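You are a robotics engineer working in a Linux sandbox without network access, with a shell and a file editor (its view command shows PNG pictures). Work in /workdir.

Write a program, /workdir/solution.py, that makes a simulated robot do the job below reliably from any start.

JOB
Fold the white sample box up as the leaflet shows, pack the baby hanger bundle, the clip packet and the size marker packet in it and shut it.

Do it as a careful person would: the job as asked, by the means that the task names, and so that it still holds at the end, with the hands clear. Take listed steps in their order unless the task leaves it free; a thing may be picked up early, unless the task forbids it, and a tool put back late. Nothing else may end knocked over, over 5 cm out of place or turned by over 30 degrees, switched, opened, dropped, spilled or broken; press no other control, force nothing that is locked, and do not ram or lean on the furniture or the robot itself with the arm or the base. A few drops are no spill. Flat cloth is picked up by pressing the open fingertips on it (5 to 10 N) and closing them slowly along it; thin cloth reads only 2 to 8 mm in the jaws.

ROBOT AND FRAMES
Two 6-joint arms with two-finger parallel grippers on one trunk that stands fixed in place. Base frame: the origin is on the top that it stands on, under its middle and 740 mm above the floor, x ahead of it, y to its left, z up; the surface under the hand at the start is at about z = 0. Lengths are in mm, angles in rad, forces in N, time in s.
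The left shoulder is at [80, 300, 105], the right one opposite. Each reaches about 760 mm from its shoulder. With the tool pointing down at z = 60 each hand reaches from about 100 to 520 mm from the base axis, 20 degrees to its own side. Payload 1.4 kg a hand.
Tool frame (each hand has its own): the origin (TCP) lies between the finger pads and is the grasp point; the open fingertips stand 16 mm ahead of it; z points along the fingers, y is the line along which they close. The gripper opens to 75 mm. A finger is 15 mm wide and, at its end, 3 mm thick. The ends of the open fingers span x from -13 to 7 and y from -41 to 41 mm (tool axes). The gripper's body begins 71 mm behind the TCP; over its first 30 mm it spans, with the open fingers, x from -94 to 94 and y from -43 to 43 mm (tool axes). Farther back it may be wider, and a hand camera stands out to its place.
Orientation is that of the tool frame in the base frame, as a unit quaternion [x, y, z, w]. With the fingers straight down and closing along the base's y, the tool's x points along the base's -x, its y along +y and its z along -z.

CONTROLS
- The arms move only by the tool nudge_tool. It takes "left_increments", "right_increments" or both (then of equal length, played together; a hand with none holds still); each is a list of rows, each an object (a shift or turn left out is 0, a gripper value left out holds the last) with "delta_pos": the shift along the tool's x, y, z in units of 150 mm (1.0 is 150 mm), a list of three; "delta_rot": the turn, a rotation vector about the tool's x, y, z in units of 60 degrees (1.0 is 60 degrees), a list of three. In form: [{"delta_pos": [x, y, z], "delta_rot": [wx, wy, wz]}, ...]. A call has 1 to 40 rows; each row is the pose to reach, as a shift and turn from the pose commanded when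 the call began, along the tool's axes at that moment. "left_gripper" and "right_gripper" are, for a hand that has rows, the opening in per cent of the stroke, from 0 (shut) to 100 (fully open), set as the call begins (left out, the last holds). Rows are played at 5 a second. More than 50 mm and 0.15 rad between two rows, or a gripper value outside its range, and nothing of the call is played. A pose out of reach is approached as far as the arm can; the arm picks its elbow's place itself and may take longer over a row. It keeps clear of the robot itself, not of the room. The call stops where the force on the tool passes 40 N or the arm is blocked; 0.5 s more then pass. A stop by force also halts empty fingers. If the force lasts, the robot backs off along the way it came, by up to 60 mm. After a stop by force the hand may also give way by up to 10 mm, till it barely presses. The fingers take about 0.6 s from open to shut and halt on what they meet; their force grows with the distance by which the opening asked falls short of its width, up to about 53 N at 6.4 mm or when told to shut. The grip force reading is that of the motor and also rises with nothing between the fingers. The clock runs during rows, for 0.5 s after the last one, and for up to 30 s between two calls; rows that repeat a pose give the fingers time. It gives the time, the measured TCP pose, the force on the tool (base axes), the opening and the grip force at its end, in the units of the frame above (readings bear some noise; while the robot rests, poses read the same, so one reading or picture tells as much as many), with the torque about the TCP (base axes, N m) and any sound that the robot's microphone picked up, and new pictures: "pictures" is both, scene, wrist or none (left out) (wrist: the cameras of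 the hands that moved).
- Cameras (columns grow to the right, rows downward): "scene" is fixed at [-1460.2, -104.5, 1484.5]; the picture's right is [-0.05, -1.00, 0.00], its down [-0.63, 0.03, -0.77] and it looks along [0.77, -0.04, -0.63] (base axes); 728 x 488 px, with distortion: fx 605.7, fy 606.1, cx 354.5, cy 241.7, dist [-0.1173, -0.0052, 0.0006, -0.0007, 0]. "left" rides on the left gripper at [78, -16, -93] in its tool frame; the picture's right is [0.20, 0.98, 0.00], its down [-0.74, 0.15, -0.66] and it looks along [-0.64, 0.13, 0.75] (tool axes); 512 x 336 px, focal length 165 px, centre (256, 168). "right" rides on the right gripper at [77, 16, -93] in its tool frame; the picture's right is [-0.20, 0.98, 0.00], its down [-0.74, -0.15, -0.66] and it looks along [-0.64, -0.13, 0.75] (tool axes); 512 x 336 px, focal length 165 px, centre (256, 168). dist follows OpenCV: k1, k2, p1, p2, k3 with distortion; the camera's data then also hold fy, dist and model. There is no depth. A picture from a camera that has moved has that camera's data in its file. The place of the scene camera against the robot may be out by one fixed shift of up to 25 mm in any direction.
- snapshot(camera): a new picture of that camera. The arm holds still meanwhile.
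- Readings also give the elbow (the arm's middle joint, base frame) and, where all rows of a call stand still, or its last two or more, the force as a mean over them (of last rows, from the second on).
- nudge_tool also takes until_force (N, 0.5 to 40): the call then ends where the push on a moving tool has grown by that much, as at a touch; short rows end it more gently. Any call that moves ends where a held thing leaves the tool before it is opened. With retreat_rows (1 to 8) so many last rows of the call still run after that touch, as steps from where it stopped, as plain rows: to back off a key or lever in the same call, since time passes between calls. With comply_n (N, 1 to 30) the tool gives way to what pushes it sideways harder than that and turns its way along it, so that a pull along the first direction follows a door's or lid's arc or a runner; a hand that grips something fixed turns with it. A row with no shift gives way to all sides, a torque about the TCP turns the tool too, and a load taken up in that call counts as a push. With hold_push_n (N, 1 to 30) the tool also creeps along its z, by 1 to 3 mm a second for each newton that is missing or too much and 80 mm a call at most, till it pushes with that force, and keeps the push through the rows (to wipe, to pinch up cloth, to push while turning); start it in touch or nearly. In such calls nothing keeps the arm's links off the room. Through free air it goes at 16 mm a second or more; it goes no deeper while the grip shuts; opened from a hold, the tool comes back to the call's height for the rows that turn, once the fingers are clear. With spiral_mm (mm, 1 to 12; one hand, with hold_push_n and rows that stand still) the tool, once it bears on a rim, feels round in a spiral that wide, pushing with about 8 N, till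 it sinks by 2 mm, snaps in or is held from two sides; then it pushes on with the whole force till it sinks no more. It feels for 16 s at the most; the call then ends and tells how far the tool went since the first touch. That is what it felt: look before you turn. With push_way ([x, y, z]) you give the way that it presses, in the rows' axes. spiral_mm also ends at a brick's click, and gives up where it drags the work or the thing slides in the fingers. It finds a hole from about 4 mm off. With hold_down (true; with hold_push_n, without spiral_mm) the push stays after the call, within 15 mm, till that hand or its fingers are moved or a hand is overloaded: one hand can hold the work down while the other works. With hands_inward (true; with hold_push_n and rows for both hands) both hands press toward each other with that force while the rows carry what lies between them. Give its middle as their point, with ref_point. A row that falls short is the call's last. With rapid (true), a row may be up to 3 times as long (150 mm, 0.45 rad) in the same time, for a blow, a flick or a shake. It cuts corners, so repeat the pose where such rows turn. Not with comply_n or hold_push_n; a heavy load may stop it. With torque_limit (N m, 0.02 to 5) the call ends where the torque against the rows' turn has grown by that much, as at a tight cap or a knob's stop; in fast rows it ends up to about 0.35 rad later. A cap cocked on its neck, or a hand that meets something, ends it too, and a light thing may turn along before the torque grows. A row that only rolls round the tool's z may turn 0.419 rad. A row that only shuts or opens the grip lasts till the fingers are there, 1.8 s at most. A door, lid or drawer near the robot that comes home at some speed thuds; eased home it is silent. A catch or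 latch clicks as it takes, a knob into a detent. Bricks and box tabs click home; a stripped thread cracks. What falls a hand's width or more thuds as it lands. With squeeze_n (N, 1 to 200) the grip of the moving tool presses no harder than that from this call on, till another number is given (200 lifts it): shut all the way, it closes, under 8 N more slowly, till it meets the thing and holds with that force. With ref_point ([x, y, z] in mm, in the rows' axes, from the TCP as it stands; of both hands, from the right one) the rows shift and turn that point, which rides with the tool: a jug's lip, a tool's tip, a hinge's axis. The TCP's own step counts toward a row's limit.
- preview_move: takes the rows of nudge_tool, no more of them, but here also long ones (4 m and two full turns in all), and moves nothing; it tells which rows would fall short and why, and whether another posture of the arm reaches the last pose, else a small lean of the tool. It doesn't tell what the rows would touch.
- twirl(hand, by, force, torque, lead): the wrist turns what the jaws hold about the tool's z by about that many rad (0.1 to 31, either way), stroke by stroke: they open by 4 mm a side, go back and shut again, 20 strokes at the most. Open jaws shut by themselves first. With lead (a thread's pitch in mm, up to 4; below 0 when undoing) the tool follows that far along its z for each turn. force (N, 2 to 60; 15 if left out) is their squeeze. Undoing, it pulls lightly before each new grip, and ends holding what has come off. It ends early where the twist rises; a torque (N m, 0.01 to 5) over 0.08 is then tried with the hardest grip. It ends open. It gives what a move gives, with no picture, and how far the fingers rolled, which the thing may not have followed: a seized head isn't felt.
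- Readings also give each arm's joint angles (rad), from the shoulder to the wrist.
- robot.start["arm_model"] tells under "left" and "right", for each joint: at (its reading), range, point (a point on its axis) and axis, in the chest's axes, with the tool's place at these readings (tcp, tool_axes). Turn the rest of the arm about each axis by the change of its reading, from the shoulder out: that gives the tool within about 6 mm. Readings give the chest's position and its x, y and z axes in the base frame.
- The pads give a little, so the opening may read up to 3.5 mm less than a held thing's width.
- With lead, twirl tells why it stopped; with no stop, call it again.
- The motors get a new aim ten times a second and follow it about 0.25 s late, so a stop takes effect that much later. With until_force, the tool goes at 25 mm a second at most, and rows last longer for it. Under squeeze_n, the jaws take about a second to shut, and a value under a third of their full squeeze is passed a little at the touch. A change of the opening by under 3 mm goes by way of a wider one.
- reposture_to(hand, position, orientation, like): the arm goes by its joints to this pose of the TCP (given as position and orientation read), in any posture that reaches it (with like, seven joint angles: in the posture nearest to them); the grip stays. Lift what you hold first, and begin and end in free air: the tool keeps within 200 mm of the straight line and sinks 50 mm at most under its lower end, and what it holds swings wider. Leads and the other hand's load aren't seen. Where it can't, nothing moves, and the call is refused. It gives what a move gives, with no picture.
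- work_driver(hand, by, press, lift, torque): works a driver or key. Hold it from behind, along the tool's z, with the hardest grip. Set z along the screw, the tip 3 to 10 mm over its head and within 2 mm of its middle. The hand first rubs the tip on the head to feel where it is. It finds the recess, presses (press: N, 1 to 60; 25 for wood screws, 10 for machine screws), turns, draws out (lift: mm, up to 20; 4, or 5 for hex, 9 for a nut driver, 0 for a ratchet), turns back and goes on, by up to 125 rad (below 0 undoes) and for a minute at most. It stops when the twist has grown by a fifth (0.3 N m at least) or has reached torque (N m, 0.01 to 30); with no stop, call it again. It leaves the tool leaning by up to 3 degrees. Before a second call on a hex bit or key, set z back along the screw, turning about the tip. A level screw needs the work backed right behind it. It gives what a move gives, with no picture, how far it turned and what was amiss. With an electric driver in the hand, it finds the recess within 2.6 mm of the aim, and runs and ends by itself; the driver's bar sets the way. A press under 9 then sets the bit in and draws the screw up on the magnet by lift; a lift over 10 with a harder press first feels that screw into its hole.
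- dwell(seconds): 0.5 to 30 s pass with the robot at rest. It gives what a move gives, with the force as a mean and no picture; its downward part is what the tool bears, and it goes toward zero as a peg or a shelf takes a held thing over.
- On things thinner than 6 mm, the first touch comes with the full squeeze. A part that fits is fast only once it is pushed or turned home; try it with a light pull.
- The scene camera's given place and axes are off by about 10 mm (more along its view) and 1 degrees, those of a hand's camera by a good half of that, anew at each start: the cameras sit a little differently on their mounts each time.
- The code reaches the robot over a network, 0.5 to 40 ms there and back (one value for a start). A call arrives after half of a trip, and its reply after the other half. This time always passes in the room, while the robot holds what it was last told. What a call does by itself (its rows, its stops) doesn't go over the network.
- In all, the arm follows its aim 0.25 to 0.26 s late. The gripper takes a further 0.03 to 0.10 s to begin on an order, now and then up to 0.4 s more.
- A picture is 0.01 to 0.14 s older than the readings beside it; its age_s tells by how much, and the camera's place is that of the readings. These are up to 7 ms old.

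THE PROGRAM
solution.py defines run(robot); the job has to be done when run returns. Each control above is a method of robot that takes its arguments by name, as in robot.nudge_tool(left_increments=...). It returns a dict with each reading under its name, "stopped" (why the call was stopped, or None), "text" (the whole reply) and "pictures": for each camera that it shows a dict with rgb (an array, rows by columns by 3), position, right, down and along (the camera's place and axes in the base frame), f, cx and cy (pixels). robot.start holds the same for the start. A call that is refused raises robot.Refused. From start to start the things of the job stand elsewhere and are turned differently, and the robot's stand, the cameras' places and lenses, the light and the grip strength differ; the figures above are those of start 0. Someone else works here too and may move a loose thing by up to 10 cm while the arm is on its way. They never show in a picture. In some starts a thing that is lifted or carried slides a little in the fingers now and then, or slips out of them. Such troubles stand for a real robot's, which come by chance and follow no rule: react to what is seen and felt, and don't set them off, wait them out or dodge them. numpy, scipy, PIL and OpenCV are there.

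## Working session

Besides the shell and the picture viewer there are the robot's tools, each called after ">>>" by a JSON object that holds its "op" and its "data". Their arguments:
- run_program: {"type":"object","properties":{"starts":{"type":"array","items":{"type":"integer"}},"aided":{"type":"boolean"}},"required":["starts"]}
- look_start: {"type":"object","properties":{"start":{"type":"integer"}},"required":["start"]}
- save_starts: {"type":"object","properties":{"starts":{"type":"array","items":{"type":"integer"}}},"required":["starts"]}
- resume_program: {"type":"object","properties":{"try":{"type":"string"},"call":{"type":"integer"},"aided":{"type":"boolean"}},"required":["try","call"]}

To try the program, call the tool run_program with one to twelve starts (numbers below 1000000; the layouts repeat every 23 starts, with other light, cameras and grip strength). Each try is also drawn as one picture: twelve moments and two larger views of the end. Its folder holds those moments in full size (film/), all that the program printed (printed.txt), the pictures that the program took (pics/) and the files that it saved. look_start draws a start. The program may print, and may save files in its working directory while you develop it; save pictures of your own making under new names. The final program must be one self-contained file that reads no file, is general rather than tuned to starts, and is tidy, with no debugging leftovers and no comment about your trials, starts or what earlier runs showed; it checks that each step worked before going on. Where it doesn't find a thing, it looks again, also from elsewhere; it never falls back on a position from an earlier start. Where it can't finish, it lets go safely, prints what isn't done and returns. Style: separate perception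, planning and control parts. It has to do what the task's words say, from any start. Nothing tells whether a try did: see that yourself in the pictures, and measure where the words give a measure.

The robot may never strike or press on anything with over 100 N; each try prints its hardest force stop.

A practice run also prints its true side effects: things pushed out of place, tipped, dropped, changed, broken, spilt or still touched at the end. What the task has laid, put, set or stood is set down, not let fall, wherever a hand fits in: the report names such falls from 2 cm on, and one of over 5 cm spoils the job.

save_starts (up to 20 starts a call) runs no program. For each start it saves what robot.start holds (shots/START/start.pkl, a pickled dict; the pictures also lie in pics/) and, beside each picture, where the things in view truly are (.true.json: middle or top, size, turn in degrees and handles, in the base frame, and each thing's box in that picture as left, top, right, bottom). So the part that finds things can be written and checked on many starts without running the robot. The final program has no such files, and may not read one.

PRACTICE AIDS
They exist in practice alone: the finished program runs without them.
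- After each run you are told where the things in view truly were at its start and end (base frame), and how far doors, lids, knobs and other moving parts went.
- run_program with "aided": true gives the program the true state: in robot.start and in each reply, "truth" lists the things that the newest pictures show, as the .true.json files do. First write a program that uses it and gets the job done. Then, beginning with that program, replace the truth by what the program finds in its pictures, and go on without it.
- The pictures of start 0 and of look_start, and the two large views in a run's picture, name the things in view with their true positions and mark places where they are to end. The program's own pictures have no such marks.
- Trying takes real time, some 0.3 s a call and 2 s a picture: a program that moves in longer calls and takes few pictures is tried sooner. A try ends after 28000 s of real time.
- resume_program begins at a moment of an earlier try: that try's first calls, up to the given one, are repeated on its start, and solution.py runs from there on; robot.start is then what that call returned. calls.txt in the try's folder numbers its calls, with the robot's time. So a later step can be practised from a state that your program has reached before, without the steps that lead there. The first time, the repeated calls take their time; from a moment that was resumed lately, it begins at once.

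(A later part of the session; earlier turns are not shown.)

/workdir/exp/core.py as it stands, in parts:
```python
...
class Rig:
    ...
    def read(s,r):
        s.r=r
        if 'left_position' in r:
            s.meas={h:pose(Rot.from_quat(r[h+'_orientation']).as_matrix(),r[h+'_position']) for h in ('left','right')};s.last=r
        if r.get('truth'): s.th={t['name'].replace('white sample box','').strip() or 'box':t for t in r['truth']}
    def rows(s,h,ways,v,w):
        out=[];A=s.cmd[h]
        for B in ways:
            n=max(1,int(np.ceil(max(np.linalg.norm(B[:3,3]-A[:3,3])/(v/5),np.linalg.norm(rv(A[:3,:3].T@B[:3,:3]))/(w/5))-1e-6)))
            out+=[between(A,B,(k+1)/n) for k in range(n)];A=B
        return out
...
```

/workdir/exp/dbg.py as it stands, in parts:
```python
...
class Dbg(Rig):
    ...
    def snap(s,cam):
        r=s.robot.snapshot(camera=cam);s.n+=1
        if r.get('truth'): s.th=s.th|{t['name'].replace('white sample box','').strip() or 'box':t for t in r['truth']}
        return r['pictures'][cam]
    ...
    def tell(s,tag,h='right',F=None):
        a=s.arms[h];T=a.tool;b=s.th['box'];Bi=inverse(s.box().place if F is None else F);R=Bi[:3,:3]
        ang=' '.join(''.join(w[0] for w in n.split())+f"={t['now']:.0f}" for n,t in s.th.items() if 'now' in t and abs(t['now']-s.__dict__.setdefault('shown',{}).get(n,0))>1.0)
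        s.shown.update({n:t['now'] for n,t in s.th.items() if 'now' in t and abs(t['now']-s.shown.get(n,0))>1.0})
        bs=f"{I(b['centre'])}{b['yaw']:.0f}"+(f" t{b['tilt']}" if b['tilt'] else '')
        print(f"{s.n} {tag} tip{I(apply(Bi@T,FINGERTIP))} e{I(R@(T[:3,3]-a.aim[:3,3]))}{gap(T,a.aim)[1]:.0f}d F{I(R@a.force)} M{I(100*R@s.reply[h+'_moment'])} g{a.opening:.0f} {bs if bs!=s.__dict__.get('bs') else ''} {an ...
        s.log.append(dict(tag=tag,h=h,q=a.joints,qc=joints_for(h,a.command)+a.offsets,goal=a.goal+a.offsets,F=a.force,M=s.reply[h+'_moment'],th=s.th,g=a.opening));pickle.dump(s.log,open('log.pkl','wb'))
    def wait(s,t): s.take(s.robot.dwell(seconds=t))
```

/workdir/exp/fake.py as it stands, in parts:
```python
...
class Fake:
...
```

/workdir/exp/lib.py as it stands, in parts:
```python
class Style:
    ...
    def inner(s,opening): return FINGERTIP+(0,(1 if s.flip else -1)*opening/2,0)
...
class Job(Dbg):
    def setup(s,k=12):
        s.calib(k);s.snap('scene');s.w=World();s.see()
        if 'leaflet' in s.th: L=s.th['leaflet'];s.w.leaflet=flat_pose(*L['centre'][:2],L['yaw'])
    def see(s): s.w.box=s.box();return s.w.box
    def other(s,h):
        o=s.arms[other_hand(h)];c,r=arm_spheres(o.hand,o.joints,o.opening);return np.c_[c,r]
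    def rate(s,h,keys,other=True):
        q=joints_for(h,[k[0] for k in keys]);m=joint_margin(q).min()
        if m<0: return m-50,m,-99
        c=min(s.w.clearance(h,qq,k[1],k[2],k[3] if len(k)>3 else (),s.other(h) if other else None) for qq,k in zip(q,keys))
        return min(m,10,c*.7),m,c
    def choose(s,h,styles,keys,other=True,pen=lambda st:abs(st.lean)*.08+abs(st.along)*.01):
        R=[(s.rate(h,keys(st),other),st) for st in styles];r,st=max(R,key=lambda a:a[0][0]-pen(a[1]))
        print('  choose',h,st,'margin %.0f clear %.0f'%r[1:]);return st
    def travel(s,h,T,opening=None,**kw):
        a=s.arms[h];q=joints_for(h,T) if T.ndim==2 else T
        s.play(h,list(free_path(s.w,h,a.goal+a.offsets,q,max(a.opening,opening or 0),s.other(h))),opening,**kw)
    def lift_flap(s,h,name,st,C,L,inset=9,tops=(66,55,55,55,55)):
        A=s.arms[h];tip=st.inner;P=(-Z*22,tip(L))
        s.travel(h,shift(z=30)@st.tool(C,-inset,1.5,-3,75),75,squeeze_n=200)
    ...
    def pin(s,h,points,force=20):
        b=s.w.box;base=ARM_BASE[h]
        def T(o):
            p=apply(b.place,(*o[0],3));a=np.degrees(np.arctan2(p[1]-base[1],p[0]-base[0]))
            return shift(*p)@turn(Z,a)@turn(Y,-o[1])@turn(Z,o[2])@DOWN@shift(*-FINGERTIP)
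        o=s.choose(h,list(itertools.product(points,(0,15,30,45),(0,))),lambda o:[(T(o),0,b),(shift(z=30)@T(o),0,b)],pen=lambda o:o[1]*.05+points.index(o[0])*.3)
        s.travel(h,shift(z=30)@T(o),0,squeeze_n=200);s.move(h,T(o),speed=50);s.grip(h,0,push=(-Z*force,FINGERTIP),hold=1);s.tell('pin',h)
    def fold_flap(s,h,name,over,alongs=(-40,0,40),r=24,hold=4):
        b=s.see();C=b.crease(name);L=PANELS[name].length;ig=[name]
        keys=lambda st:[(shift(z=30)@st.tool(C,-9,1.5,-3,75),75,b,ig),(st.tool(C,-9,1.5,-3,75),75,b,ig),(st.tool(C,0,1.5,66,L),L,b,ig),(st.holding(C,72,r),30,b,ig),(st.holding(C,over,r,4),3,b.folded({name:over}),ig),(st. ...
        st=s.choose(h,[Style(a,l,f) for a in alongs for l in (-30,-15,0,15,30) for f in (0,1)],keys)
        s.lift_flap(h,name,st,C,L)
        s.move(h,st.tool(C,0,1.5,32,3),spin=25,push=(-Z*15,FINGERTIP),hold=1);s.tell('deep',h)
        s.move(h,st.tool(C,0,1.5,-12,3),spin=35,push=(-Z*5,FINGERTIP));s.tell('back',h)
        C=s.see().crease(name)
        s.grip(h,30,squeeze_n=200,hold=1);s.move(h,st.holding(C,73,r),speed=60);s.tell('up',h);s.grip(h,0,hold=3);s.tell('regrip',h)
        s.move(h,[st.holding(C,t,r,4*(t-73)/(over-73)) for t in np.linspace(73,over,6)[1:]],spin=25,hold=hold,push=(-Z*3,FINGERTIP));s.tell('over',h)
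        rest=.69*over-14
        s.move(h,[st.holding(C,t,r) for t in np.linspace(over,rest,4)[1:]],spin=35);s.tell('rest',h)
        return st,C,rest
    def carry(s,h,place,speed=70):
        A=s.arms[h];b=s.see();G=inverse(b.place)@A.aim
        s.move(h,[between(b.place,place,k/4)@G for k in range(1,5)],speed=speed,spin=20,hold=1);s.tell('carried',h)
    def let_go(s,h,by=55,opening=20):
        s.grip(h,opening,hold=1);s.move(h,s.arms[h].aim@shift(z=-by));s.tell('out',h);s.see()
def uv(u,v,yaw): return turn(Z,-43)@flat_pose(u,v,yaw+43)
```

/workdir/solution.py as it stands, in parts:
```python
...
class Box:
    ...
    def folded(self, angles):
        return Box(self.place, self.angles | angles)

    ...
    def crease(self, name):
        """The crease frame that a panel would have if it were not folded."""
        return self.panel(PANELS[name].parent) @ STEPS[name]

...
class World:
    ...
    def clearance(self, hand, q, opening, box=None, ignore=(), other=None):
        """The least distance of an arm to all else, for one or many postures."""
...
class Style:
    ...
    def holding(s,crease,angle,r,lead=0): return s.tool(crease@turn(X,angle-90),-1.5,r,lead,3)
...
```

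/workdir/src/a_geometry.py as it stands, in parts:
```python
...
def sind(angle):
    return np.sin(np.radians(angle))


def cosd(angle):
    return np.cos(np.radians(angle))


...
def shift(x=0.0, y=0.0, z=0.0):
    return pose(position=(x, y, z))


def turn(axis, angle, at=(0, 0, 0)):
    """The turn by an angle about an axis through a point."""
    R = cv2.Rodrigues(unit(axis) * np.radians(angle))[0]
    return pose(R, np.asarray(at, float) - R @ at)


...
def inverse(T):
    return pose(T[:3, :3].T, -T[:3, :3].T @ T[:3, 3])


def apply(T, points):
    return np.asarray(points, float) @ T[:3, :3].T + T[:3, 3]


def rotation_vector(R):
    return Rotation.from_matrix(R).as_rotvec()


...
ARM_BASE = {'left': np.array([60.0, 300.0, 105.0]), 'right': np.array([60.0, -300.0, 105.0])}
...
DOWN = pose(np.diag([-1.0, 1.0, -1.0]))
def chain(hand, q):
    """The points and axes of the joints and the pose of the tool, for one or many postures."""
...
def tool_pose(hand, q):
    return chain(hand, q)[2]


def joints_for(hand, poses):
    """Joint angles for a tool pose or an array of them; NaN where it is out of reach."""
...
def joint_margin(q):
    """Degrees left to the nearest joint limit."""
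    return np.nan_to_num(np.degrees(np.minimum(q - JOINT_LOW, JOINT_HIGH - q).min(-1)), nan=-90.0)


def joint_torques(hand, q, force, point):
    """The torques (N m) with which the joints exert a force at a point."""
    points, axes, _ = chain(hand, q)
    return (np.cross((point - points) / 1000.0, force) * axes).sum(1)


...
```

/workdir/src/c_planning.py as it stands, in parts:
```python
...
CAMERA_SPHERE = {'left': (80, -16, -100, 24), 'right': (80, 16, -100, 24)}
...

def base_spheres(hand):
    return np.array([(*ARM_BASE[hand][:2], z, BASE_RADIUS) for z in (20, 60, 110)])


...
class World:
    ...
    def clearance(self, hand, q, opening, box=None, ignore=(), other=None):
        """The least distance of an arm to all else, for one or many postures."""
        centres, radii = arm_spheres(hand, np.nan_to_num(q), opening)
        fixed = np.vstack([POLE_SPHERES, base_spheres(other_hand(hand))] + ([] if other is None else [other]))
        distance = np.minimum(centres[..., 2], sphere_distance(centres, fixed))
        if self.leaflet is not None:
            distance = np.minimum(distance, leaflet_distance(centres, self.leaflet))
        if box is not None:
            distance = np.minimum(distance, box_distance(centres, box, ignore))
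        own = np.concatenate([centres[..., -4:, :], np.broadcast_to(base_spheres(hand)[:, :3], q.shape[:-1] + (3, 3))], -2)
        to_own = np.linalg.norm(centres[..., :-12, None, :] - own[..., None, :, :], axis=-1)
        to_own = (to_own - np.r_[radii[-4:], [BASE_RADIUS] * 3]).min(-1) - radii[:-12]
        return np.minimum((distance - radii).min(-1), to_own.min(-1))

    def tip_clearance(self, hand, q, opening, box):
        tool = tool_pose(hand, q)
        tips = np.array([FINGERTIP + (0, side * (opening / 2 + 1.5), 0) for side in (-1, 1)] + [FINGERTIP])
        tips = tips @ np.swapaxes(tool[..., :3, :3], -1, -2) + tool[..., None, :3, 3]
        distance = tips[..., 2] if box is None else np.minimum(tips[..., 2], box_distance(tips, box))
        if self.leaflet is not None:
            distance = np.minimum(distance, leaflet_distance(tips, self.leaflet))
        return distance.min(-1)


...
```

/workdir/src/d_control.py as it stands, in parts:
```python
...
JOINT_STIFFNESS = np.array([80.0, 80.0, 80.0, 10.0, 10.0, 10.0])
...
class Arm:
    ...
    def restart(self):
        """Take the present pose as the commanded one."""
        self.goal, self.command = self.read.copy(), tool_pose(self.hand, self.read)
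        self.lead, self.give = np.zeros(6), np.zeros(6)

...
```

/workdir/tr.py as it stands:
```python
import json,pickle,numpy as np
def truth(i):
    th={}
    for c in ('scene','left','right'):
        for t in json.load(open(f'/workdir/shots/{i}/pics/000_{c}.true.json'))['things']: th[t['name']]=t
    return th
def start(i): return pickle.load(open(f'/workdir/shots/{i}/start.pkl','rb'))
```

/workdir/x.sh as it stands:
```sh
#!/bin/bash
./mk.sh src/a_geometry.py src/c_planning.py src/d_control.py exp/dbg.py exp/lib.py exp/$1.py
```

View /workdir/runs/019_start12/film.png

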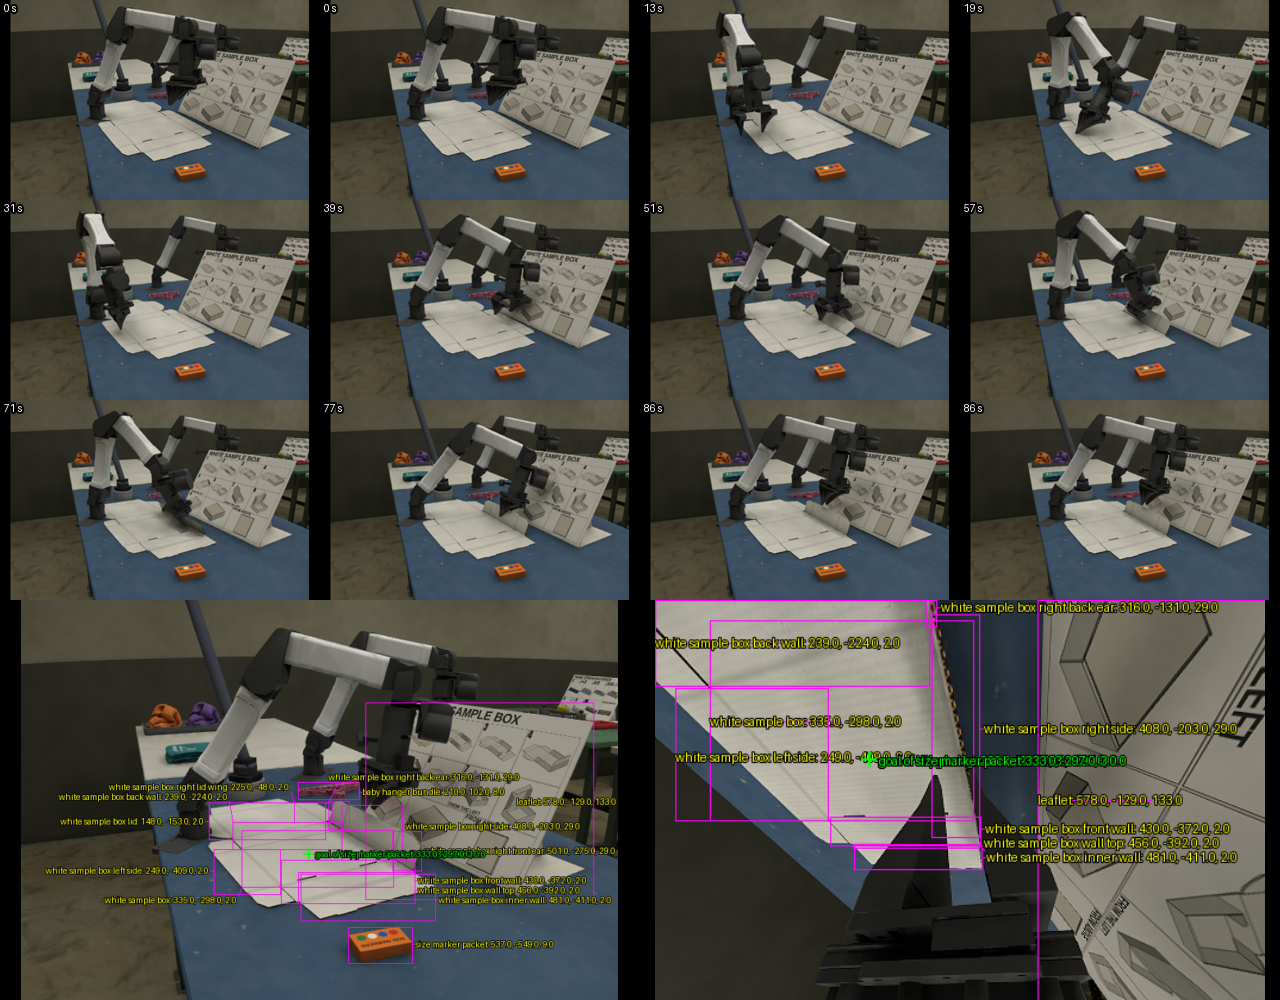

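```bash
cd /workdir && python3 - <<'EOF'
import pickle,numpy as np
np.set_printoptions(suppress=True,precision=0,linewidth=200)
L=pickle.load(open('runs/019_start12/log.pkl','rb'))
for l in L[:9]: print(l['tag'],np.degrees(l['q']),np.degrees(l['qc']))
EOF
cat > exp/x6.py <<'EOF'
def run(robot):
    g=Job(robot);h='right';A=g.arms[h];rnd=np.random.default_rng(1);out=[]
    q0=A.goal.copy();import time
    for it in range(420):
        while True:
            r=rnd.uniform(110,420);a=rnd.uniform(-80,20);z=rnd.uniform(-40,120)
            T=shift(60+r*cosd(a),-300+r*sind(a),z)@turn(Z,a)@turn(Y,rnd.uniform(-70,30))@turn(X,rnd.uniform(-70,70)*rnd.uniform())@turn(Z,rnd.uniform(-180,180))@DOWN
            q=joints_for(h,T)
            if joint_margin(q)>1: break
        qs=np.linspace(q0,q,21)[1:];rows=[]
        for T in tool_pose(h,qs):
            D=inverse(A.command)@T;rows.append({'delta_pos':(D[:3,3]/150).tolist(),'delta_rot':(np.degrees(rotation_vector(D[:3,:3]))/60).tolist()})
        try: r=robot.preview_move(right_increments=rows)
        except robot.Refused as e: print(e);continue
        out.append((qs,r['text']))
        if it<3 or ('body' in r['text'] and sum('body' in o[1] for o in out)<3): print(r['text'][:600],list(r))
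    pickle.dump(out,open('prev.pkl','wb'))
EOF
./x.sh x6
```

```text
pinch [-38. -13. 142.  38.   2.  -1.] [-38. -13. 142.  38.   2.  -1.]
roll [-39. -13. 142.  38.   3.  -2.] [-39. -13. 142.  38.   3.  -2.]
roll [-39. -13. 142.  38.   2.  -2.] [-39. -13. 142.  38.   2.  -2.]
unroll [-35. -14. 141.  39.  -3.   1.] [-35. -14. 142.  37.  -1.   1.]
pinch [-35. -14. 142.  39.  -1.   0.] [-35. -14. 142.  39.  -1.   0.]
roll [-35. -14. 142.  39.  -1.   1.] [-35. -14. 142.  39.  -1.   1.]
roll [-35. -13. 142.  38.  -1.   1.] [-35. -13. 142.  38.  -1.   1.]
roll [-34. -13. 141.  38.  -1.   1.] [-34. -13. 141.  38.  -1.   1.]
deep [ -5.   7. 134.  48. -40.  27.] [ -5.   6. 133.  45. -28.  31.]
```

>>> {"op": "run_program", "data": {"starts": [12], "aided": true}}

```text
start 12: the program ran to its end; ended at 7 s after 420 calls; force stops 0; side effects: none; picture: runs/020_start12/film.png
truly, at the start (base frame, mm): white sample box middle [320.0, -315.0, 2.0], turned 53.0 degrees; baby hanger bundle middle [210.0, 102.0, 8.0], turned 49.0 degrees; white sample box inside top [319.0, -314.0, 3.0], turned 53.0 degrees; clip packet middle [310.0, 314.0, 9.0], turned -21.0 degrees; size marker packet middle [537.0, -549.0, 9.0], turned -139.0 degrees; white sample box right side middle [405.0, -203.0, 2.0], turned to 0.0 degrees (shut 90.0, open 0.0); white sample box front wall middle [417.0, -388.0, 2.0], turned to -0.0 degrees (shut 90.0, open 0.0); white sample box right front ear middle [499.0, -274.0, 2.0], turned to -0.0 degrees (shut 90.0, open 0.0); white sample box wall top middle [443.0, -408.0, 2.0], turned to -0.0 degrees (shut 90.0, open 0.0); white sample box inner wall middle [468.0, -427.0, 2.0], turned to -0.0 degrees (shut 90.0, open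 0.0); white sample box back wall middle [224.0, -242.0, 2.0], turned to -0.0 degrees (shut 90.0, open 0.0); white sample box right back ear middle [311.0, -132.0, 2.0], turned to 0.0 degrees (shut 90.0, open 0.0); leaflet middle [572.0, -137.0, 133.0], turned -34.0 degrees; white sample box left side middle [236.0, -427.0, 2.0], turned to 0.0 degrees (shut 90.0, open 0.0); white sample box left front ear middle [330.0, -498.0, 2.0], turned to -0.0 degrees (shut 90.0, open 0.0); white sample box left back ear middle [142.0, -356.0, 2.0], turned to 0.0 degrees (shut 90.0, open 0.0)
truly, at the end (base frame, mm): white sample box middle [320.0, -315.0, 2.0], turned 53.0 degrees; baby hanger bundle middle [210.0, 102.0, 8.0], turned 49.0 degrees; white sample box inside top [319.0, -314.0, 3.0], turned 53.0 degrees; clip packet middle [310.0, 314.0, 9.0], turned -21.0 degrees; size marker packet middle [537.0, -549.0, 9.0], turned -139.0 degrees; white sample box right side middle [405.0, -203.0, 2.0], turned to 0.0 degrees (shut 90.0, open 0.0); white sample box front wall middle [417.0, -388.0, 2.0], turned to -0.0 degrees (shut 90.0, open 0.0); white sample box right front ear middle [499.0, -274.0, 2.0], turned to -0.0 degrees (shut 90.0, open 0.0); white sample box wall top middle [443.0, -408.0, 2.0], turned to -0.0 degrees (shut 90.0, open 0.0); white sample box inner wall middle [468.0, -427.0, 2.0], turned to -0.0 degrees (shut 90.0, open 0.0); white sample box back wall middle [224.0, -242.0, 2.0], turned to -0.0 degrees (shut 90.0, open 0.0); white sample box right back ear middle [311.0, -132.0, 2.0], turned to 0.0 degrees (shut 90.0, open 0.0); leaflet middle [572.0, -137.0, 133.0], turned -34.0 degrees; white sample box left side middle [236.0, -427.0, 2.0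], turned to 0.0 degrees (shut 90.0, open 0.0); white sample box left front ear middle [330.0, -498.0, 2.0], turned to -0.0 degrees (shut 90.0, open 0.0); white sample box left back ear middle [142.0, -356.0, 2.0], turned to 0.0 degrees (shut 90.0, open 0.0)
truly, parts that move: white sample box right side turns from 90 (shut) to 0 (open) degrees: 0 at the start, 0 to 0 on the way, 0 at the end; white sample box front wall turns from 90 (shut) to 0 (open) degrees: -0 at the start, -0 to -0 on the way, -0 at the end; white sample box right front ear turns from 90 (shut) to 0 (open) degrees: -0 at the start, -0 to -0 on the way, -0 at the end; white sample box wall top turns from 90 (shut) to 0 (open) degrees: -0 at the start, -0 to -0 on the way, -0 at the end; white sample box inner wall turns from 90 (shut) to 0 (open) degrees: -0 at the start, -0 to -0 on the way, -0 at the end; white sample box back wall turns from 90 (shut) to 0 (open) degrees: -0 at the start, -0 to -0 on the way, -0 at the end; white sample box right back ear turns from 90 (shut) to 0 (open) degrees: 0 at the start, 0 to 0 on the way, 0 at the end; white sample box left side turns from 90 (shut) to 0 (open) degrees: 0 at the start, 0 to 0 on the way, 0 at the end
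every row is in reach ['stopped', 'text', 'every row is in reach', 'truth', 'pictures']
every row is in reach ['stopped', 'text', 'every row is in reach', 'truth', 'pictures']
every row is in reach ['stopped', 'text', 'every row is in reach', 'truth', 'pictures']
right hand would fall short: row 19 (row 19: the arm would meet the robot's body; short by 8.0 mm and 0.035 rad; another posture of the arm reaches the last pose) ['stopped', 'text', 'right hand would fall short', 'truth', 'pictures']
right hand would fall short: row 14, 15, 16, 17, 18, 19, 20 (row 14: the arm would meet the robot's body; short by 4.0 mm and 0.017 rad; no clear posture reaches the last pose from here) ['stopped', 'text', 'right hand would fall short', 'truth', 'pictures']
```

```bash
cd /workdir && cat > a7.py <<'EOF'
import pickle,re,numpy as np
exec(open('src/a_geometry.py').read());exec(open('src/c_planning.py').read())
np.set_printoptions(suppress=True,precision=0,linewidth=200)
O=pickle.load(open('runs/020_start12/prev.pkl','rb'))
ok=[];bad=[];why={}
for qs,t in O:
    m=re.search(r'\(row (\d+): ([^;]*);',t)
    if not m: ok+=list(qs);continue
    k=int(m[1])-1;why[m[2]]=why.get(m[2],0)+1
    ok+=list(qs[:k])
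    if 'body' in m[2]: bad.append(qs[k])
ok=np.array(ok);bad=np.array(bad);print(why,len(ok))
def feat(q):
    P,ax,T=chain('right',q);w=P[...,4,:]-ARM_BASE['right'];t=T[...,:3,3]-ARM_BASE['right']
    return np.c_[np.degrees(q),np.hypot(w[:,0],w[:,1]),w[:,2]+105,np.hypot(t[:,0],t[:,1]),t[:,2]+105]
F=feat(bad);print(F[np.argsort(F[:,2])][::2])
G=feat(ok);print(G.min(0),G.max(0))
EOF
python3 a7.py
```

```text
{'joint 6 at its end (1 is at the shoulder)': 8, "the arm would meet the robot's body": 49} 8201
[[ 16.  12. 130.  79. -54.  22. 224. 152. 174.  96.]
 [-59. -24. 133.  74.  29. -16. 158. 249. 128. 101.]
 [-69. -36. 134.  77.  40. -20. 122. 272. 134. 132.]
 [  6. -35. 134.  70. -38.   7. 134. 271. 153. 131.]
 [-29. -11. 135.  64.  13.  -8. 197. 206. 136.  50.]
 [ 30.  19. 136.  61. -21.  -8. 219.  99. 115.   1.]
 [-58. -25. 138.  83.  17. 111. 138. 234. 144.  89.]
 [-71. -47. 139.  79.  32.   7.  84. 265. 112. 122.]
 [ 26.  -7. 139.  54.  -5.  -8. 202. 175. 143.  16.]
 [-36. -26. 140.  53.  47. -35. 170. 225. 193.  87.]
 [ 15. -15. 140.  84. -51.  75. 150. 202. 122.  87.]
 [ 17.  -0. 141.  47. -44.   7. 210. 143. 186.  28.]
 [-40. -69. 143.  70. -13.  79.  35. 264. 129. 120.]
 [-80. -23. 144.  65.  -4. 107. 148. 197. 144.  29.]
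 [ 14.  -8. 145.  66. -34. -16. 166. 161. 127.  56.]
 [ 34. -59. 147.  65. -29.  72.  71. 245. 140.  91.]
 [ 11. -63. 147.  48. -10.  18.  76. 260. 172. 118.]
 [  5. -39. 149.  35.   1. -13. 148. 223. 207.  62.]
 [-38. -57. 150.  47. -21.  25.  95. 239. 172.  89.]
 [  5.  -5. 151.  78. -53. -24. 132. 145. 150. 112.]
 [-59. -29. 151.  53.  14.  93. 138. 180. 174.  32.]
 [ -8. -35. 153.  77. -61. 104.  92. 187. 142.  69.]
 [-42. -17. 159.  11.   7. -25. 174. 134. 211. -34.]
 [ -8. -28. 164.  20. -32. -32. 138. 134. 188.   2.]
 [ 21. -50. 168.  45.  -6. -77.  85. 141. 137. -15.]]
[-100.  -78.   57.  -80.  -78. -117.   46.    8.  113.  -87.] [ 91.  62. 173.  87.  74. 115. 467. 355. 454. 184.]
```

```bash
cd /workdir && cat >> a7.py <<'EOF'
print('---')
def seg(p,a,b):
    d=b-a;t=np.clip(((p-a)*d).sum(-1)/(d*d).sum(-1),0,1);return np.linalg.norm(p-a-t[...,None]*d,axis=-1)
def D(q,pts):
    P,ax,T=chain('right',q);p=np.asarray(pts,float)@np.swapaxes(T[:,:3,:3],1,2)+T[:,None,:3,3]
    B=np.array([60,-300,0.])
    return np.minimum(seg(p,P[:,None,1],P[:,None,2]),9e9),seg(p,B+(0,0,-50),B+(0,0,105))
pts=[(80,16,-100),(-94,0,-88),(0,0,-88),(0,40,0),(0,-40,0),(-45,0,-130)]
a,b=D(bad,pts);print(np.c_[np.degrees(bad)[:,1:],a,b][np.argsort(a[:,0])])
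a,b=D(ok,pts);print(np.sort(a,0)[[0,2,5,10,20]],np.sort(b,0)[[0,2,5,10,20]])
EOF
python3 a7.py | sed -n '/---/,$p'
```

```text
---
[[ -43.  135.   72.  -29.    8.   39.  200.  114.  104.  138.  167.   69.  215.  128.  122.  149.  184.]
 [ -35.  136.   68.   41.  -33.   43.  215.  121.  142.  145.  172.   62.  230.  137.  153.  163.  190.]
 [ -36.  134.   77.   40.  -20.   46.  206.  116.  145.  112.  169.   90.  222.  134.  155.  128.  189.]
 [ -24.  133.   74.   29.  -16.   47.  205.  116.  130.  106.  172.   90.  223.  135.  143.  123.  194.]
 [ -11.  140.   58.   32.  -33.   48.  214.  124.  142.  165.  172.   67.  233.  143.  148.  158.  192.]
 [ -27.  133.   71.  -36.   13.   49.  217.  126.  125.  152.  178.   77.  234.  144.  142.  165.  199.]
 [ -27.  142.   48.   -6.   -2.   51.  225.  132.  166.  172.  179.   70.  245.  151.  175.  183.  197.]
 [ -37.  134.   68.  -29.    6.   51.  217.  128.  124.  151.  181.   76.  233.  144.  143.  165.  198.]
 [ -35.  134.   70.  -38.    7.   51.  217.  130.  126.  163.  179.   79.  233.  146.  144.  175.  198.]
 [  -7.  139.   54.   -5.   -8.   53.  223.  131.  150.  165.  182.   73.  243.  151.  138.  159.  202.]
 [ -27.  150.   44.   13.    8.   54.  199.  109.  171.  156.  149.   66.  219.  129.  169.  142.  168.]
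 [  12.  130.   79.  -54.   22.   54.  228.  136.  145.  179.  183.  100.  250.  166.  153.  197.  215.]
 [ -11.  135.   64.   13.   -8.   55.  218.  127.  137.  133.  182.   84.  238.  147.  146.  136.  204.]
 [  -2.  133.   70.   45.  -25.   55.  227.  133.  161.  146.  183.   91.  247.  154.  174.  151.  209.]
 [   3.  134.   85.  -40.   -6.   56.  175.  113.   88.  159.  155.  138.  194.  146.   97.  172.  184.]
 [ -15.  140.   84.  -51.   75.   56.  175.   90.  131.  109.  137.   72.  196.  108.  137.  115.  161.]
 [  -8.  145.   66.  -34.  -16.   58.  167.  101.  102.  157.  138.   89.  184.  118.   91.  164.  158.]
 [ -63.  147.   48.  -10.   18.   58.  202.  112.  167.  148.  156.   72.  217.  128.  186.  167.  167.]
 [  19.  136.   61.  -21.   -8.   58.  218.  132.  132.  165.  182.   87.  216.  146.   87.  149.  200.]
 [   6.  141.   47.    1.   -7.   59.  234.  141.  172.  182.  187.   77.  244.  153.  133.  145.  207.]
 [ -13.  139.   53.   33.  -16.   60.  233.  139.  172.  174.  186.   78.  252.  158.  183.  174.  206.]
 [ -35.  144.   45.    9.    2.   61.  227.  134.  180.  173.  178.   78.  245.  153.  197.  188.  195.]
 [ -45.  138.   53.   19.  -13.   61.  234.  141.  166.  173.  190.   76.  250.  157.  184.  192.  204.]
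 [ -57.  150.   47.  -21.   25.   62.  193.  105.  169.  147.  145.   78.  209.  124.  188.  164.  159.]
 [ -26.  140.   53.   47.  -35.   62.  231.  142.  170.  192.  183.   81.  249.  160.  184.  207.  202.]
 [ -38.  147.   40.    1.    4.   62.  226.  134.  188.  182.  173.   81.  244.  154.  203.  196.  190.]
 [ -39.  149.   35.    1.  -13.   64.  227.  140.  188.  204.  172.   84.  245.  159.  201.  220.  190.]
 [  -0.  141.   47.  -44.    7.   65.  239.  147.  187.  196.  188.   83.  258.  165.  172.  204.  208.]
 [  -2.  145.   57.   47.  -59.   72.  196.  121.  142.  185.  155.   70.  214.  135.  137.  159.  175.]
 [ -47.  139.   79.   32.    7.   73.  164.   99.  139.   73.  144.  121.  179.  114.  147.   86.  159.]
 [  24.  150.   32.  -47.   -6.   74.  232.  146.  201.  212.  175.   67.  208.  134.  125.  188.  173.]
 [  36.  153.   36.  -38.  -23.   74.  205.  129.  174.  205.  153.   77.  128.  100.   86.  155.  125.]
 [ -45.  145.   65.  -16.  -32.   76.  160.   98.   88.  147.  137.   89.  178.  112.   97.  162.  151.]
 [  -5.  151.   78.  -53.  -24.   79.  119.   97.  122.  175.  103.  142.  131.  117.  122.  183.  123.]
 [ -58.  161.   34.  -38.  -30.   80.  176.  109.  168.  196.  121.   84.  194.  125.  176.  210.  138.]
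 [ -28.  164.   20.  -32.  -32.   93.  190.  126.  194.  215.  131.   91.  208.  138.  162.  215.  151.]
 [ -35.  153.   77.  -61.  104.  101.  136.   78.  162.  124.   98.  101.  151.   95.  169.  122.  114.]
 [ -14.  156.   39.   45.   34.  115.  181.  119.  202.  162.  133.  127.  193.  135.  208.  142.  153.]
 [ -59.  147.   65.  -29.   72.  116.  157.   96.  154.   97.  131.  132.  169.  113.  173.  111.  142.]
 [ -17.  159.   11.    7.  -25.  120.  229.  164.  228.  250.  169.  101.  248.  172.  198.  231.  189.]
 [ -50.  151.   56.  -15.   62.  121.  151.   96.  165.  111.  121.  134.  168.  115.  178.  112.  137.]
 [ -50.  168.   45.   -6.  -77.  134.  113.   99.  156.  189.   75.  138.  125.  110.  100.  174.   95.]
 [ -48.  168.   53.  -46.   99.  147.  103.   92.  182.  153.   63.  130.  113.   94.  165.  103.   82.]
 [ -69.  143.   70.  -13.   79.  149.  142.  106.  147.   77.  135.  158.  152.  119.  167.   96.  142.]
 [ -56.  140.   80.   19.   53.  156.  128.  114.  142.   70.  136.  174.  143.  124.  154.   80.  148.]
 [ -29.  151.   53.   14.   93.  202.  126.  140.  203.  147.  128.  217.  145.  159.  209.  141.  147.]
 [ -23.  144.   65.   -4.  107.  203.  119.  137.  179.  118.  136.  220.  137.  156.  180.  111.  155.]
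 [   0.  148.   64.  -32. -102.  211.   97.  150.  154.  197.  127.  228.  105.  167.  152.  181.  147.]
 [ -25.  138.   83.   17.  111.  225.   93.  147.  151.  118.  139.  240.  111.  164.  166.  129.  161.]]
[[ 55. 111.  86.  74.  71.  78.]
 [ 57. 115.  90.  90.  78.  89.]
 [ 60. 121.  97.  94.  86.  97.]
 [ 63. 127. 105. 100.  99. 111.]
 [ 67. 136. 112. 105. 109. 122.]] [[ 74. 115. 102.  83.  83.  97.]
 [ 80. 121. 104.  93.  94. 108.]
 [ 82. 129. 114. 102. 104. 114.]
 [ 84. 139. 120. 107. 107. 129.]
 [ 89. 150. 127. 113. 115. 140.]]
```

```bash
cd /workdir
python3 - <<'EOF'
s=open('src/c_planning.py').read()
a=s.index("        own = np.concatenate([centres");b=s.index("    def tip_clearance")
s=s[:a]+"        return np.minimum((distance - radii).min(-1), self_clearance(hand, np.nan_to_num(q)))\n\n"+s[b:]
s=s.replace('''def base_spheres(hand):''','''def segment_distance(points, start, end):
    way = end - start
    share = np.clip(((points - start) * way).sum(-1) / (way * way).sum(-1), 0, 1)
    return np.linalg.norm(points - start - share[..., None] * way, axis=-1)


def self_clearance(hand, q):
    """How far the hand stays outside the zone that the robot keeps free round its upper arm and base."""
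    points, _, tool = chain(hand, q)
    marks = np.array([(*CAMERA_SPHERE[hand][:3], 72, 92), (-94, 0, -88, 124, 135), (0, 0, -88, 104, 115),
                      (0, 40, 0, 80, 92), (0, -40, 0, 80, 92)], float)
    places = marks[:, :3] @ np.swapaxes(tool[..., :3, :3], -1, -2) + tool[..., None, :3, 3]
    to_arm = segment_distance(places, points[..., None, 1, :], points[..., None, 2, :]) - marks[:, 3]
    to_base = segment_distance(places, ARM_BASE[hand] - 150 * Z, ARM_BASE[hand]) - marks[:, 4]
    return np.minimum(np.minimum(to_arm, to_base).min(-1), 3 * (156 - np.degrees(q[..., 2])))


def base_spheres(hand):''')
open('src/c_planning.py','w').write(s)
s=open('exp/lib.py').read()
s=s.replace("        a=s.arms[h];q=joints_for(h,T) if T.ndim==2 else T\n","        a=s.arms[h];q=joints_for(h,T) if T.ndim==2 else T\n        if np.abs(a.read-a.goal).max()>np.radians(2.5): print('  resync',np.degrees(a.read-a.goal));a.restart()\n")
s=s.replace("alongs=(-40,0,40)","alongs=(-55,-30,0,30,55)")
open('exp/lib.py','w').write(s)
EOF
cat >> a7.py <<'EOF'
print('===');print(np.sort(self_clearance('right',bad))[-12:],(self_clearance('right',ok)<0).sum())
EOF
python3 a7.py | tail -1
cat > exp/x5.py <<'EOF'
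def run(robot):
    g=Job(robot);g.setup();h='right';A=g.arms[h];b=g.see()
    g.fold_flap(h,'left side',140,hold=25)
    g.carry(h,uv(490,-85,47));g.let_go(h)
    g.fold_flap(h,'right side',140,hold=75);g.let_go(h)
    g.snap('scene');g.tell('end');g.wait(20);g.tell('20s');print(g.see().angles)
EOF
./x.sh x5 && python3 exp/fake.py 12
```

```text
[-10.  -9.  -8.  -8.  -8.  -7.  -7.  -6.  -5.  -3.  -1.   2.] 164
  choose right (s0 l15 f1) margin 10 clear 5
  choose right (s55 l-15 f0) margin 14 clear 4
{'front wall': -0.0, 'wall top': -0.0, 'inner wall': -0.0, 'back wall': -0.0, 'lid': 0.0, 'tuck': 0.0, 'left side': 0.0, 'left lid wing': 0.0, 'left front ear': -0.0, 'left back ear': 0.0, 'right side': 0.0, 'right lid wing': 0.0, 'right front ear': -0.0, 'right back ear': 0.0}
sim 65.89999999999999 cpu 1.0705089569091797
```

>>> {"op": "run_program", "data": {"starts": [12], "aided": true}}

```text
start 12: the program ran to its end; ended at 128 s after 58 calls; force stops 1, the hardest at 40 N; side effects: none; picture: runs/021_start12/film.png
truly, at the start (base frame, mm): white sample box middle [320.0, -315.0, 2.0], turned 53.0 degrees; baby hanger bundle middle [210.0, 102.0, 8.0], turned 49.0 degrees; white sample box inside top [319.0, -314.0, 3.0], turned 53.0 degrees; clip packet middle [310.0, 314.0, 9.0], turned -21.0 degrees; size marker packet middle [537.0, -549.0, 9.0], turned -139.0 degrees; white sample box right side middle [405.0, -203.0, 2.0], turned to 0.0 degrees (shut 90.0, open 0.0); white sample box front wall middle [417.0, -388.0, 2.0], turned to -0.0 degrees (shut 90.0, open 0.0); white sample box right front ear middle [499.0, -274.0, 2.0], turned to -0.0 degrees (shut 90.0, open 0.0); white sample box wall top middle [443.0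, -408.0, 2.0], turned to -0.0 degrees (shut 90.0, open 0.0); white sample box inner wall middle [468.0, -427.0, 2.0], turned to -0.0 degrees (shut 90.0, open 0.0); white sample box back wall middle [224.0, -242.0, 2.0], turned to -0.0 degrees (shut 90.0, open 0.0); white sample box right back ear middle [311.0, -132.0, 2.0], turned to 0.0 degrees (shut 90.0, open 0.0); leaflet middle [572.0, -137.0, 133.0], turned -34.0 degrees; white sample box left side middle [236.0, -427.0, 2.0], turned to 0.0 degrees (shut 90.0, open 0.0); white sample box left front ear middle [330.0, -498.0, 2.0], turned to -0.0 degrees (shut 90.0, open 0.0); white sample box left back ear middle [142.0, -356.0, 2.0], turned to 0.0 degrees (shut 90.0, open 0.0)
truly, at the end (base frame, mm): white sample box middle [334.0, -297.0, 2.0], turned 53.0 degrees; baby hanger bundle middle [210.0, 102.0, 8.0], turned 49.0 degrees; white sample box inside top [333.0, -296.0, 3.0], turned 53.0 degrees; clip packet middle [310.0, 314.0, 9.0], turned -21.0 degrees; size marker packet middle [537.0, -549.0, 9.0], turned -139.0 degrees; white sample box right side middle [404.0, -205.0, 31.0], turned to 83.5 degrees (shut 90.0, open 0.0); white sample box right front ear middle [498.0, -276.0, 30.0], turned to -0.9 degrees (shut 90.0, open 0.0); white sample box right back ear middle [310.0, -134.0, 30.0], turned to -1.0 degrees (shut 90.0, open 0.0); leaflet middle [576.0, -133.0, 133.0], turned -35.0 degrees; white sample box front wall middle [431.0, -370.0, 2.0], turned to 0.2 degrees (shut 90.0, open 0.0); white sample box wall top middle [457.0, -389.0, 2.0], turned to 0.0 degrees (shut 90.0, open 0.0); white sample box back wall middle [238.0, -224.0, 2.0], turned to -0.0 degrees (shut 90.0, open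 0.0); white sample box inner wall middle [482.0, -409.0, 2.0], turned to -0.0 degrees (shut 90.0, open 0.0); white sample box left side middle [250.0, -409.0, 2.0], turned to 0.2 degrees (shut 90.0, open 0.0); white sample box right lid wing middle [221.0, -49.0, 2.0], turned to 0.0 degrees (shut 90.0, open 0.0); white sample box left front ear middle [343.0, -480.0, 2.0], turned to 0.8 degrees (shut 90.0, open 0.0)
truly, parts that move: white sample box right side turns from 90 (shut) to 0 (open) degrees: 0 at the start, 0 to 142.6 on the way, 83.5 at the end; white sample box front wall turns from 90 (shut) to 0 (open) degrees: -0 at the start, -0 to 0.2 on the way, 0.2 at the end; white sample box right front ear turns from 90 (shut) to 0 (open) degrees: -0 at the start, -13.8 to 0.1 on the way, -0.9 at the end; white sample box wall top turns from 90 (shut) to 0 (open) degrees: -0 at the start, -0 to -0 on the way, 0 at the end; white sample box inner wall turns from 90 (shut) to 0 (open) degrees: -0 at the start, -0 to -0 on the way, -0 at the end; white sample box back wall turns from 90 (shut) to 0 (open) degrees: -0 at the start, -0.1 to 0.1 on the way, -0 at the end; white sample box right back ear turns from 90 (shut) to 0 (open) degrees: 0 at the start, -14 to 0.2 on the way, -1 at the end; white sample box left side turns from 90 (shut) to 0 (open) degrees: 0 at the start, -0.1 to 1.4 on the way, 0.2 at the end
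force on the tool passed its limit at 40 N (the readings are from after the stop); th
20 up tip[-126 0 23] e[-4 0 -1]2d F[2 1 -3] M[-2 3 -7] g5 [325 -303 2]53 lbe=1
21 regrip tip[-123 1 24] e[-1 1 -1]1d F[1 1 -3] M[-2 8 -5] g0  
22 over tip[-91 0 7] e[5 0 -10]3d F[-4 1 1] M[4 -9 0] g0  
23 rest tip[-124 0 25] e[-6 0 0]2d F[1 -3 1] M[10 2 -5] g0  
24 carried tip[-206 -22 23] e[0 2 -2]1d F[2 3 -1] M[3 3 -6] g0  
26 out tip[-213 -13 79] e[-2 -4 1]1d F[1 1 -3] M[-2 8 -9] g20  
  choose right (s55 l-15 f0) margin 12 clear -9
30 pinch tip[138 -49 0] e[1 5 -1]2d F[-2 0 24] M[9 62 8] g60 [328 -300 2]53 
31 roll tip[128 -46 12] e[-5 8 -7]2d F[2 -1 22] M[-16 58 10] g54  rs=34
32 roll tip[116 -43 20] e[-3 11 -7]3d F[0 0 25] M[-24 23 7] g53  rs=68
34 unroll tip[145 -60 9] e[6 -6 5]2d F[-4 2 3] M[-5 -14 8] g75 [328 -302 2]53 rs=31
36 pinch tip[134 -59 3] e[0 -6 -1]1d F[1 0 24] M[-16 54 5] g48  rs=33
37 roll tip[129 -56 6] e[-4 -2 -3]1d F[2 -2 21] M[-15 50 2] g47  rs=47
38 roll tip[124 -55 10] e[-6 -1 -5]2d F[3 -1 19] M[-23 40 4] g46  rs=62
39 roll tip[121 -53 14] e[-5 0 -6]2d F[2 -2 21] M[-29 36 -1] g46  rs=76
40 roll tip[116 -52 14] e[-6 2 -8]2d F[-3 1 25] M[-44 35 -4] g44 [328 -301 2]53 rs=90
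42 unroll tip[142 -56 6] e[6 -4 3]2d F[-4 2 3] M[1 1 4] g74 [330 -301 2]53 rs=43
44 pinch tip[124 -54 1] e[-6 -2 -2]1d F[2 -2 22] M[-9 45 7] g39 [331 -300 2]53 rs=53
45 roll tip[111 -51 1] e[-14 1 -7]3d F[0 -3 21] M[-8 29 8] g13  rs=93
46 roll tip[103 -50 -1] e[-8 2 -7]2d F[2 -4 20] M[10 22 6] g3 [331 -299 2]53 rs=118
47 deep tip[104 -52 1] e[-2 0 -3]1d F[3 -5 15] M[36 29 19] g2  rs=120
48 back tip[112 -56 6] e[5 -3 3]2d F[-3 1 6] M[21 2 5] g2  rs=80
50 up tip[121 -56 23] e[1 -2 -2]1d F[-6 4 -1] M[5 -7 5] g30 [331 -300 2]53 rs=64
51 regrip tip[117 -56 24] e[-6 0 0]1d F[-7 4 0] M[1 2 5] g2 [327 -302 2]53 rs=72
54 over tip[91 -51 14] e[-4 0 -3]1d F[-1 0 6] M[-7 33 5] g2 [333 -303 2]53 rs=143 rfe=-14 rbe=-14
55 rest tip[112 -56 25] e[6 -3 0]2d F[-5 3 0] M[22 -6 9] g2 [339 -295 2]54 rs=85 rfe=-1 rbe=-1
57 out tip[118 -41 71] e[0 -2 -7]1d F[-1 -1 -2] M[2 -6 8] g20 [334 -297 2]53 rs=84
58 end tip[118 -41 71] e[0 -2 -7]1d F[-1 -1 -2] M[2 -6 8] g20  
59 20s tip[117 -39 74] e[-1 0 -4]1d F[0 -1 -2] M[1 -8 5] g20  
{'front wall': 0.2, 'wall top': 0.0, 'inner wall': -0.0, 'back wall': -0.0, 'lid': -0.0, 'tuck': 0.0, 'left side': 0.2, 'left lid wing': 0.2, 'left front ear': 0.8, 'left back ear': 0.9, 'right side': 83.5, 'right lid wing': 0.0, 'right front ear': -0.9, 'right back ear': -1.0}
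```

```bash
cd /workdir && head -14 runs/021_start12/printed.txt | cut -c1-150; cat > /tmp/t.py <<'EOF'
import sys;sys.path.insert(0,'/workdir');sys.path.insert(0,'/workdir/exp')
from solution import *
from fake import Fake
g=Job(Fake(12));g.setup();b=g.see();h='right';name='left side';C=b.crease(name);L=58;r=24;over=140;ig=[name]
keys=lambda st:[(shift(z=30)@st.tool(C,-9,1.5,-3,75),75,b,ig),(st.tool(C,-9,1.5,-3,75),75,b,ig),(st.tool(C,0,1.5,66,L),L,b,ig),(st.holding(C,72,r),30,b,ig),(st.holding(C,over,r,4),3,b.folded({name:over}),ig),(st.holding(C,80,L+25),20,b,ig)]
for a in (-55,0,55):
  for l in (-15,0,15):
    st=Style(a,l,1);K=keys(st);q=joints_for(h,[k[0] for k in K]);print(st,joint_margin(q),self_clearance(h,q),np.array([g.w.clearance(h,qq,k[1],k[2],k[3]) for qq,k in zip(q,K)]))
EOF
python3 /tmp/t.py
```

```text
  choose right (s0 l15 f1) margin 10 clear 5
  SHORT row 1 (row 1: the arm would meet the robot's body; short by 7.0 mm and 0.035 rad)
  SHORT row 1 (row 1: the arm would meet the robot's body; short by 21.0 mm and 0.07 rad)
6 pinch tip[-139 7 -1] e[0 0 0]0d F[0 0 11] M[6 -18 -8] g56 [319 -318 2]53 
  SHORT row 1 (row 1: the arm would meet the robot's body; short by 9.0 mm and 0.122 rad)
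7 roll tip[-142 6 -1] e[0 0 0]0d F[-1 -1 14] M[3 -47 -11] g50  
  SHORT row 1 (row 1: the arm would meet the robot's body; short by 13.0 mm and 0.122 rad)
8 roll tip[-144 7 -1] e[0 0 0]0d F[-2 -1 12] M[2 -52 -2] g44  ls=1
10 unroll tip[-156 8 1] e[-7 8 -2]3d F[-2 1 13] M[6 -31 -8] g75 [324 -308 2]53 ls=0
  SHORT row 1 (row 1: the arm would meet the robot's body; short by 24.0 mm and 0.087 rad)
  SHORT row 1 (row 1: the arm would meet the robot's body; short by 34.0 mm and 0.122 rad)
12 pinch tip[-144 8 -1] e[0 0 0]0d F[-2 1 13] M[5 -27 -1] g50 [323 -310 2]53 
  SHORT row 1 (row 1: the arm would meet the robot's body; short by 8.0 mm and 0.087 rad)
13 roll tip[-145 8 0] e[0 0 0]0d F[-1 2 21] M[8 -5 5] g40  
(s-55 l-15 f1) [ 13.9  20.  -17.5  14.8  -9.8   2.9] [ 81.   89.4  93.5  80.4 107.5  65.3] [46.4 17.6 -0.1 33.3 -2.6 65.3]
(s-55 l0 f1) [29.5 36.3 -4.2 31.   4.1 18. ] [ 83.1  86.9 105.6  82.1 118.5  77.8] [54.8 25.9  5.9 41.5  1.3 77.8]
(s-55 l15 f1) [45.3 44.4 12.  47.5 19.9 33.2] [ 68.2  67.4 100.   67.4 114.1  74.2] [52.8 22.8  4.6 41.3 11.  74.2]
(s0 l-15 f1) [ 18.2  24.9 -10.3  19.3  -3.4   6.7] [ 52.6  56.7  89.8  51.1 102.6  46.5] [47.6 17.6 -1.  36.3 14.4 46.5]
(s0 l0 f1) [30.7 38.  -0.8 32.3  6.6 18.6] [ 40.1  39.1  86.4  38.  100.   44.4] [40.1 25.9  5.9 38.  24.6 44.4]
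(s0 l15 f1) [38.8 33.4  9.9 36.9 17.6 30.4] [14.1 12.8 58.9 12.8 77.  30.9] [14.1 12.8  4.6 12.8 22.7 30.9]
(s55 l-15 f1) [20.2 27.5 -4.9 21.5  1.1  7.9] [14.3 13.8 57.7 11.3 69.2 17.6] [14.3 13.8 -2.2 11.3 19.7 17.6]
(s55 l0 f1) [29.  35.6  1.4 30.6  7.8 16.4] [ -6.4 -13.9  60.9 -10.4  69.    8. ] [ -6.4 -13.9   5.9 -10.4  21.2   8. ]
(s55 l15 f1) [30.5 24.4  7.7 28.4 14.3 24.3] [-38.3 -40.9  28.  -40.8  50.1  -8.7] [-38.3 -40.9   4.6 -40.8  13.5  -8.7]
```

```bash
cd /workdir
python3 - <<'EOF'
s=open('exp/lib.py').read()
a=s.index("    def rate(");b=s.index("    def travel")
s=s[:a]+'''    def rate(s,h,keys,other=True):
        q=joints_for(h,[k[0] for k in keys]);m=joint_margin(q).min()
        if m<0: return 1000-m,m,-99,-99
        o=s.other(h) if other else None
        c=np.array([s.w.clearance(h,qq,k[1],k[2],k[3] if len(k)>3 else (),o) for qq,k in zip(q,keys)])
        qc=np.array([qq-s.arms[h].offsets+(joint_torques(h,qq,k[4][0],apply(k[0],k[4][1]))/JOINT_STIFFNESS if len(k)>4 else 0) for qq,k in zip(q,keys)])
        m=joint_margin(qc);own=self_clearance(h,qc)
        cost=sum((np.maximum(0,1-v/w)**2+5*(v<0)).sum() for v,w in ((m-1,12),(own,20),(c,20)))
        return cost,m.min(),c.min(),own.min()
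    def choose(s,h,styles,keys,other=True,pen=lambda st:abs(st.lean)*.01+abs(st.along)*.002):
        R=[(s.rate(h,keys(st),other),st) for st in styles];r,st=min(R,key=lambda a:a[0][0]+pen(a[1]))
        print('  choose',h,st,'cost %.1f margin %.0f clear %.0f own %.0f'%r);return st
'''+s[b:]
s=s.replace("(st.tool(C,-9,1.5,-3,75),75,b,ig),(st.tool(C,0,1.5,66,L),L,b,ig)","(st.tool(C,-9,1.5,-3,75),75,b,ig,(-Z*22,st.inner(75))),(st.tool(C,0,1.5,66,L),L,b,ig,(-Z*22,st.inner(L)))")
s=s.replace("pen=lambda o:o[1]*.05+points.index(o[0])*.3","pen=lambda o:o[1]*.005+points.index(o[0])*.05")
open('exp/lib.py','w').write(s)
EOF
sed -i 's/hold=25)/hold=50)/; s/hold=75)/hold=50)/; s/;g.wait(20).*$//' exp/x5.py; ./x.sh x5 && python3 exp/fake.py 12
```

```text
  choose right (s-30 l15 f1) cost 0.7 margin 16 clear 5 own 14
  choose right (s55 l-15 f0) cost 1.5 margin 11 clear 4 own 21
sim 65.7 cpu 1.2806949615478516
```

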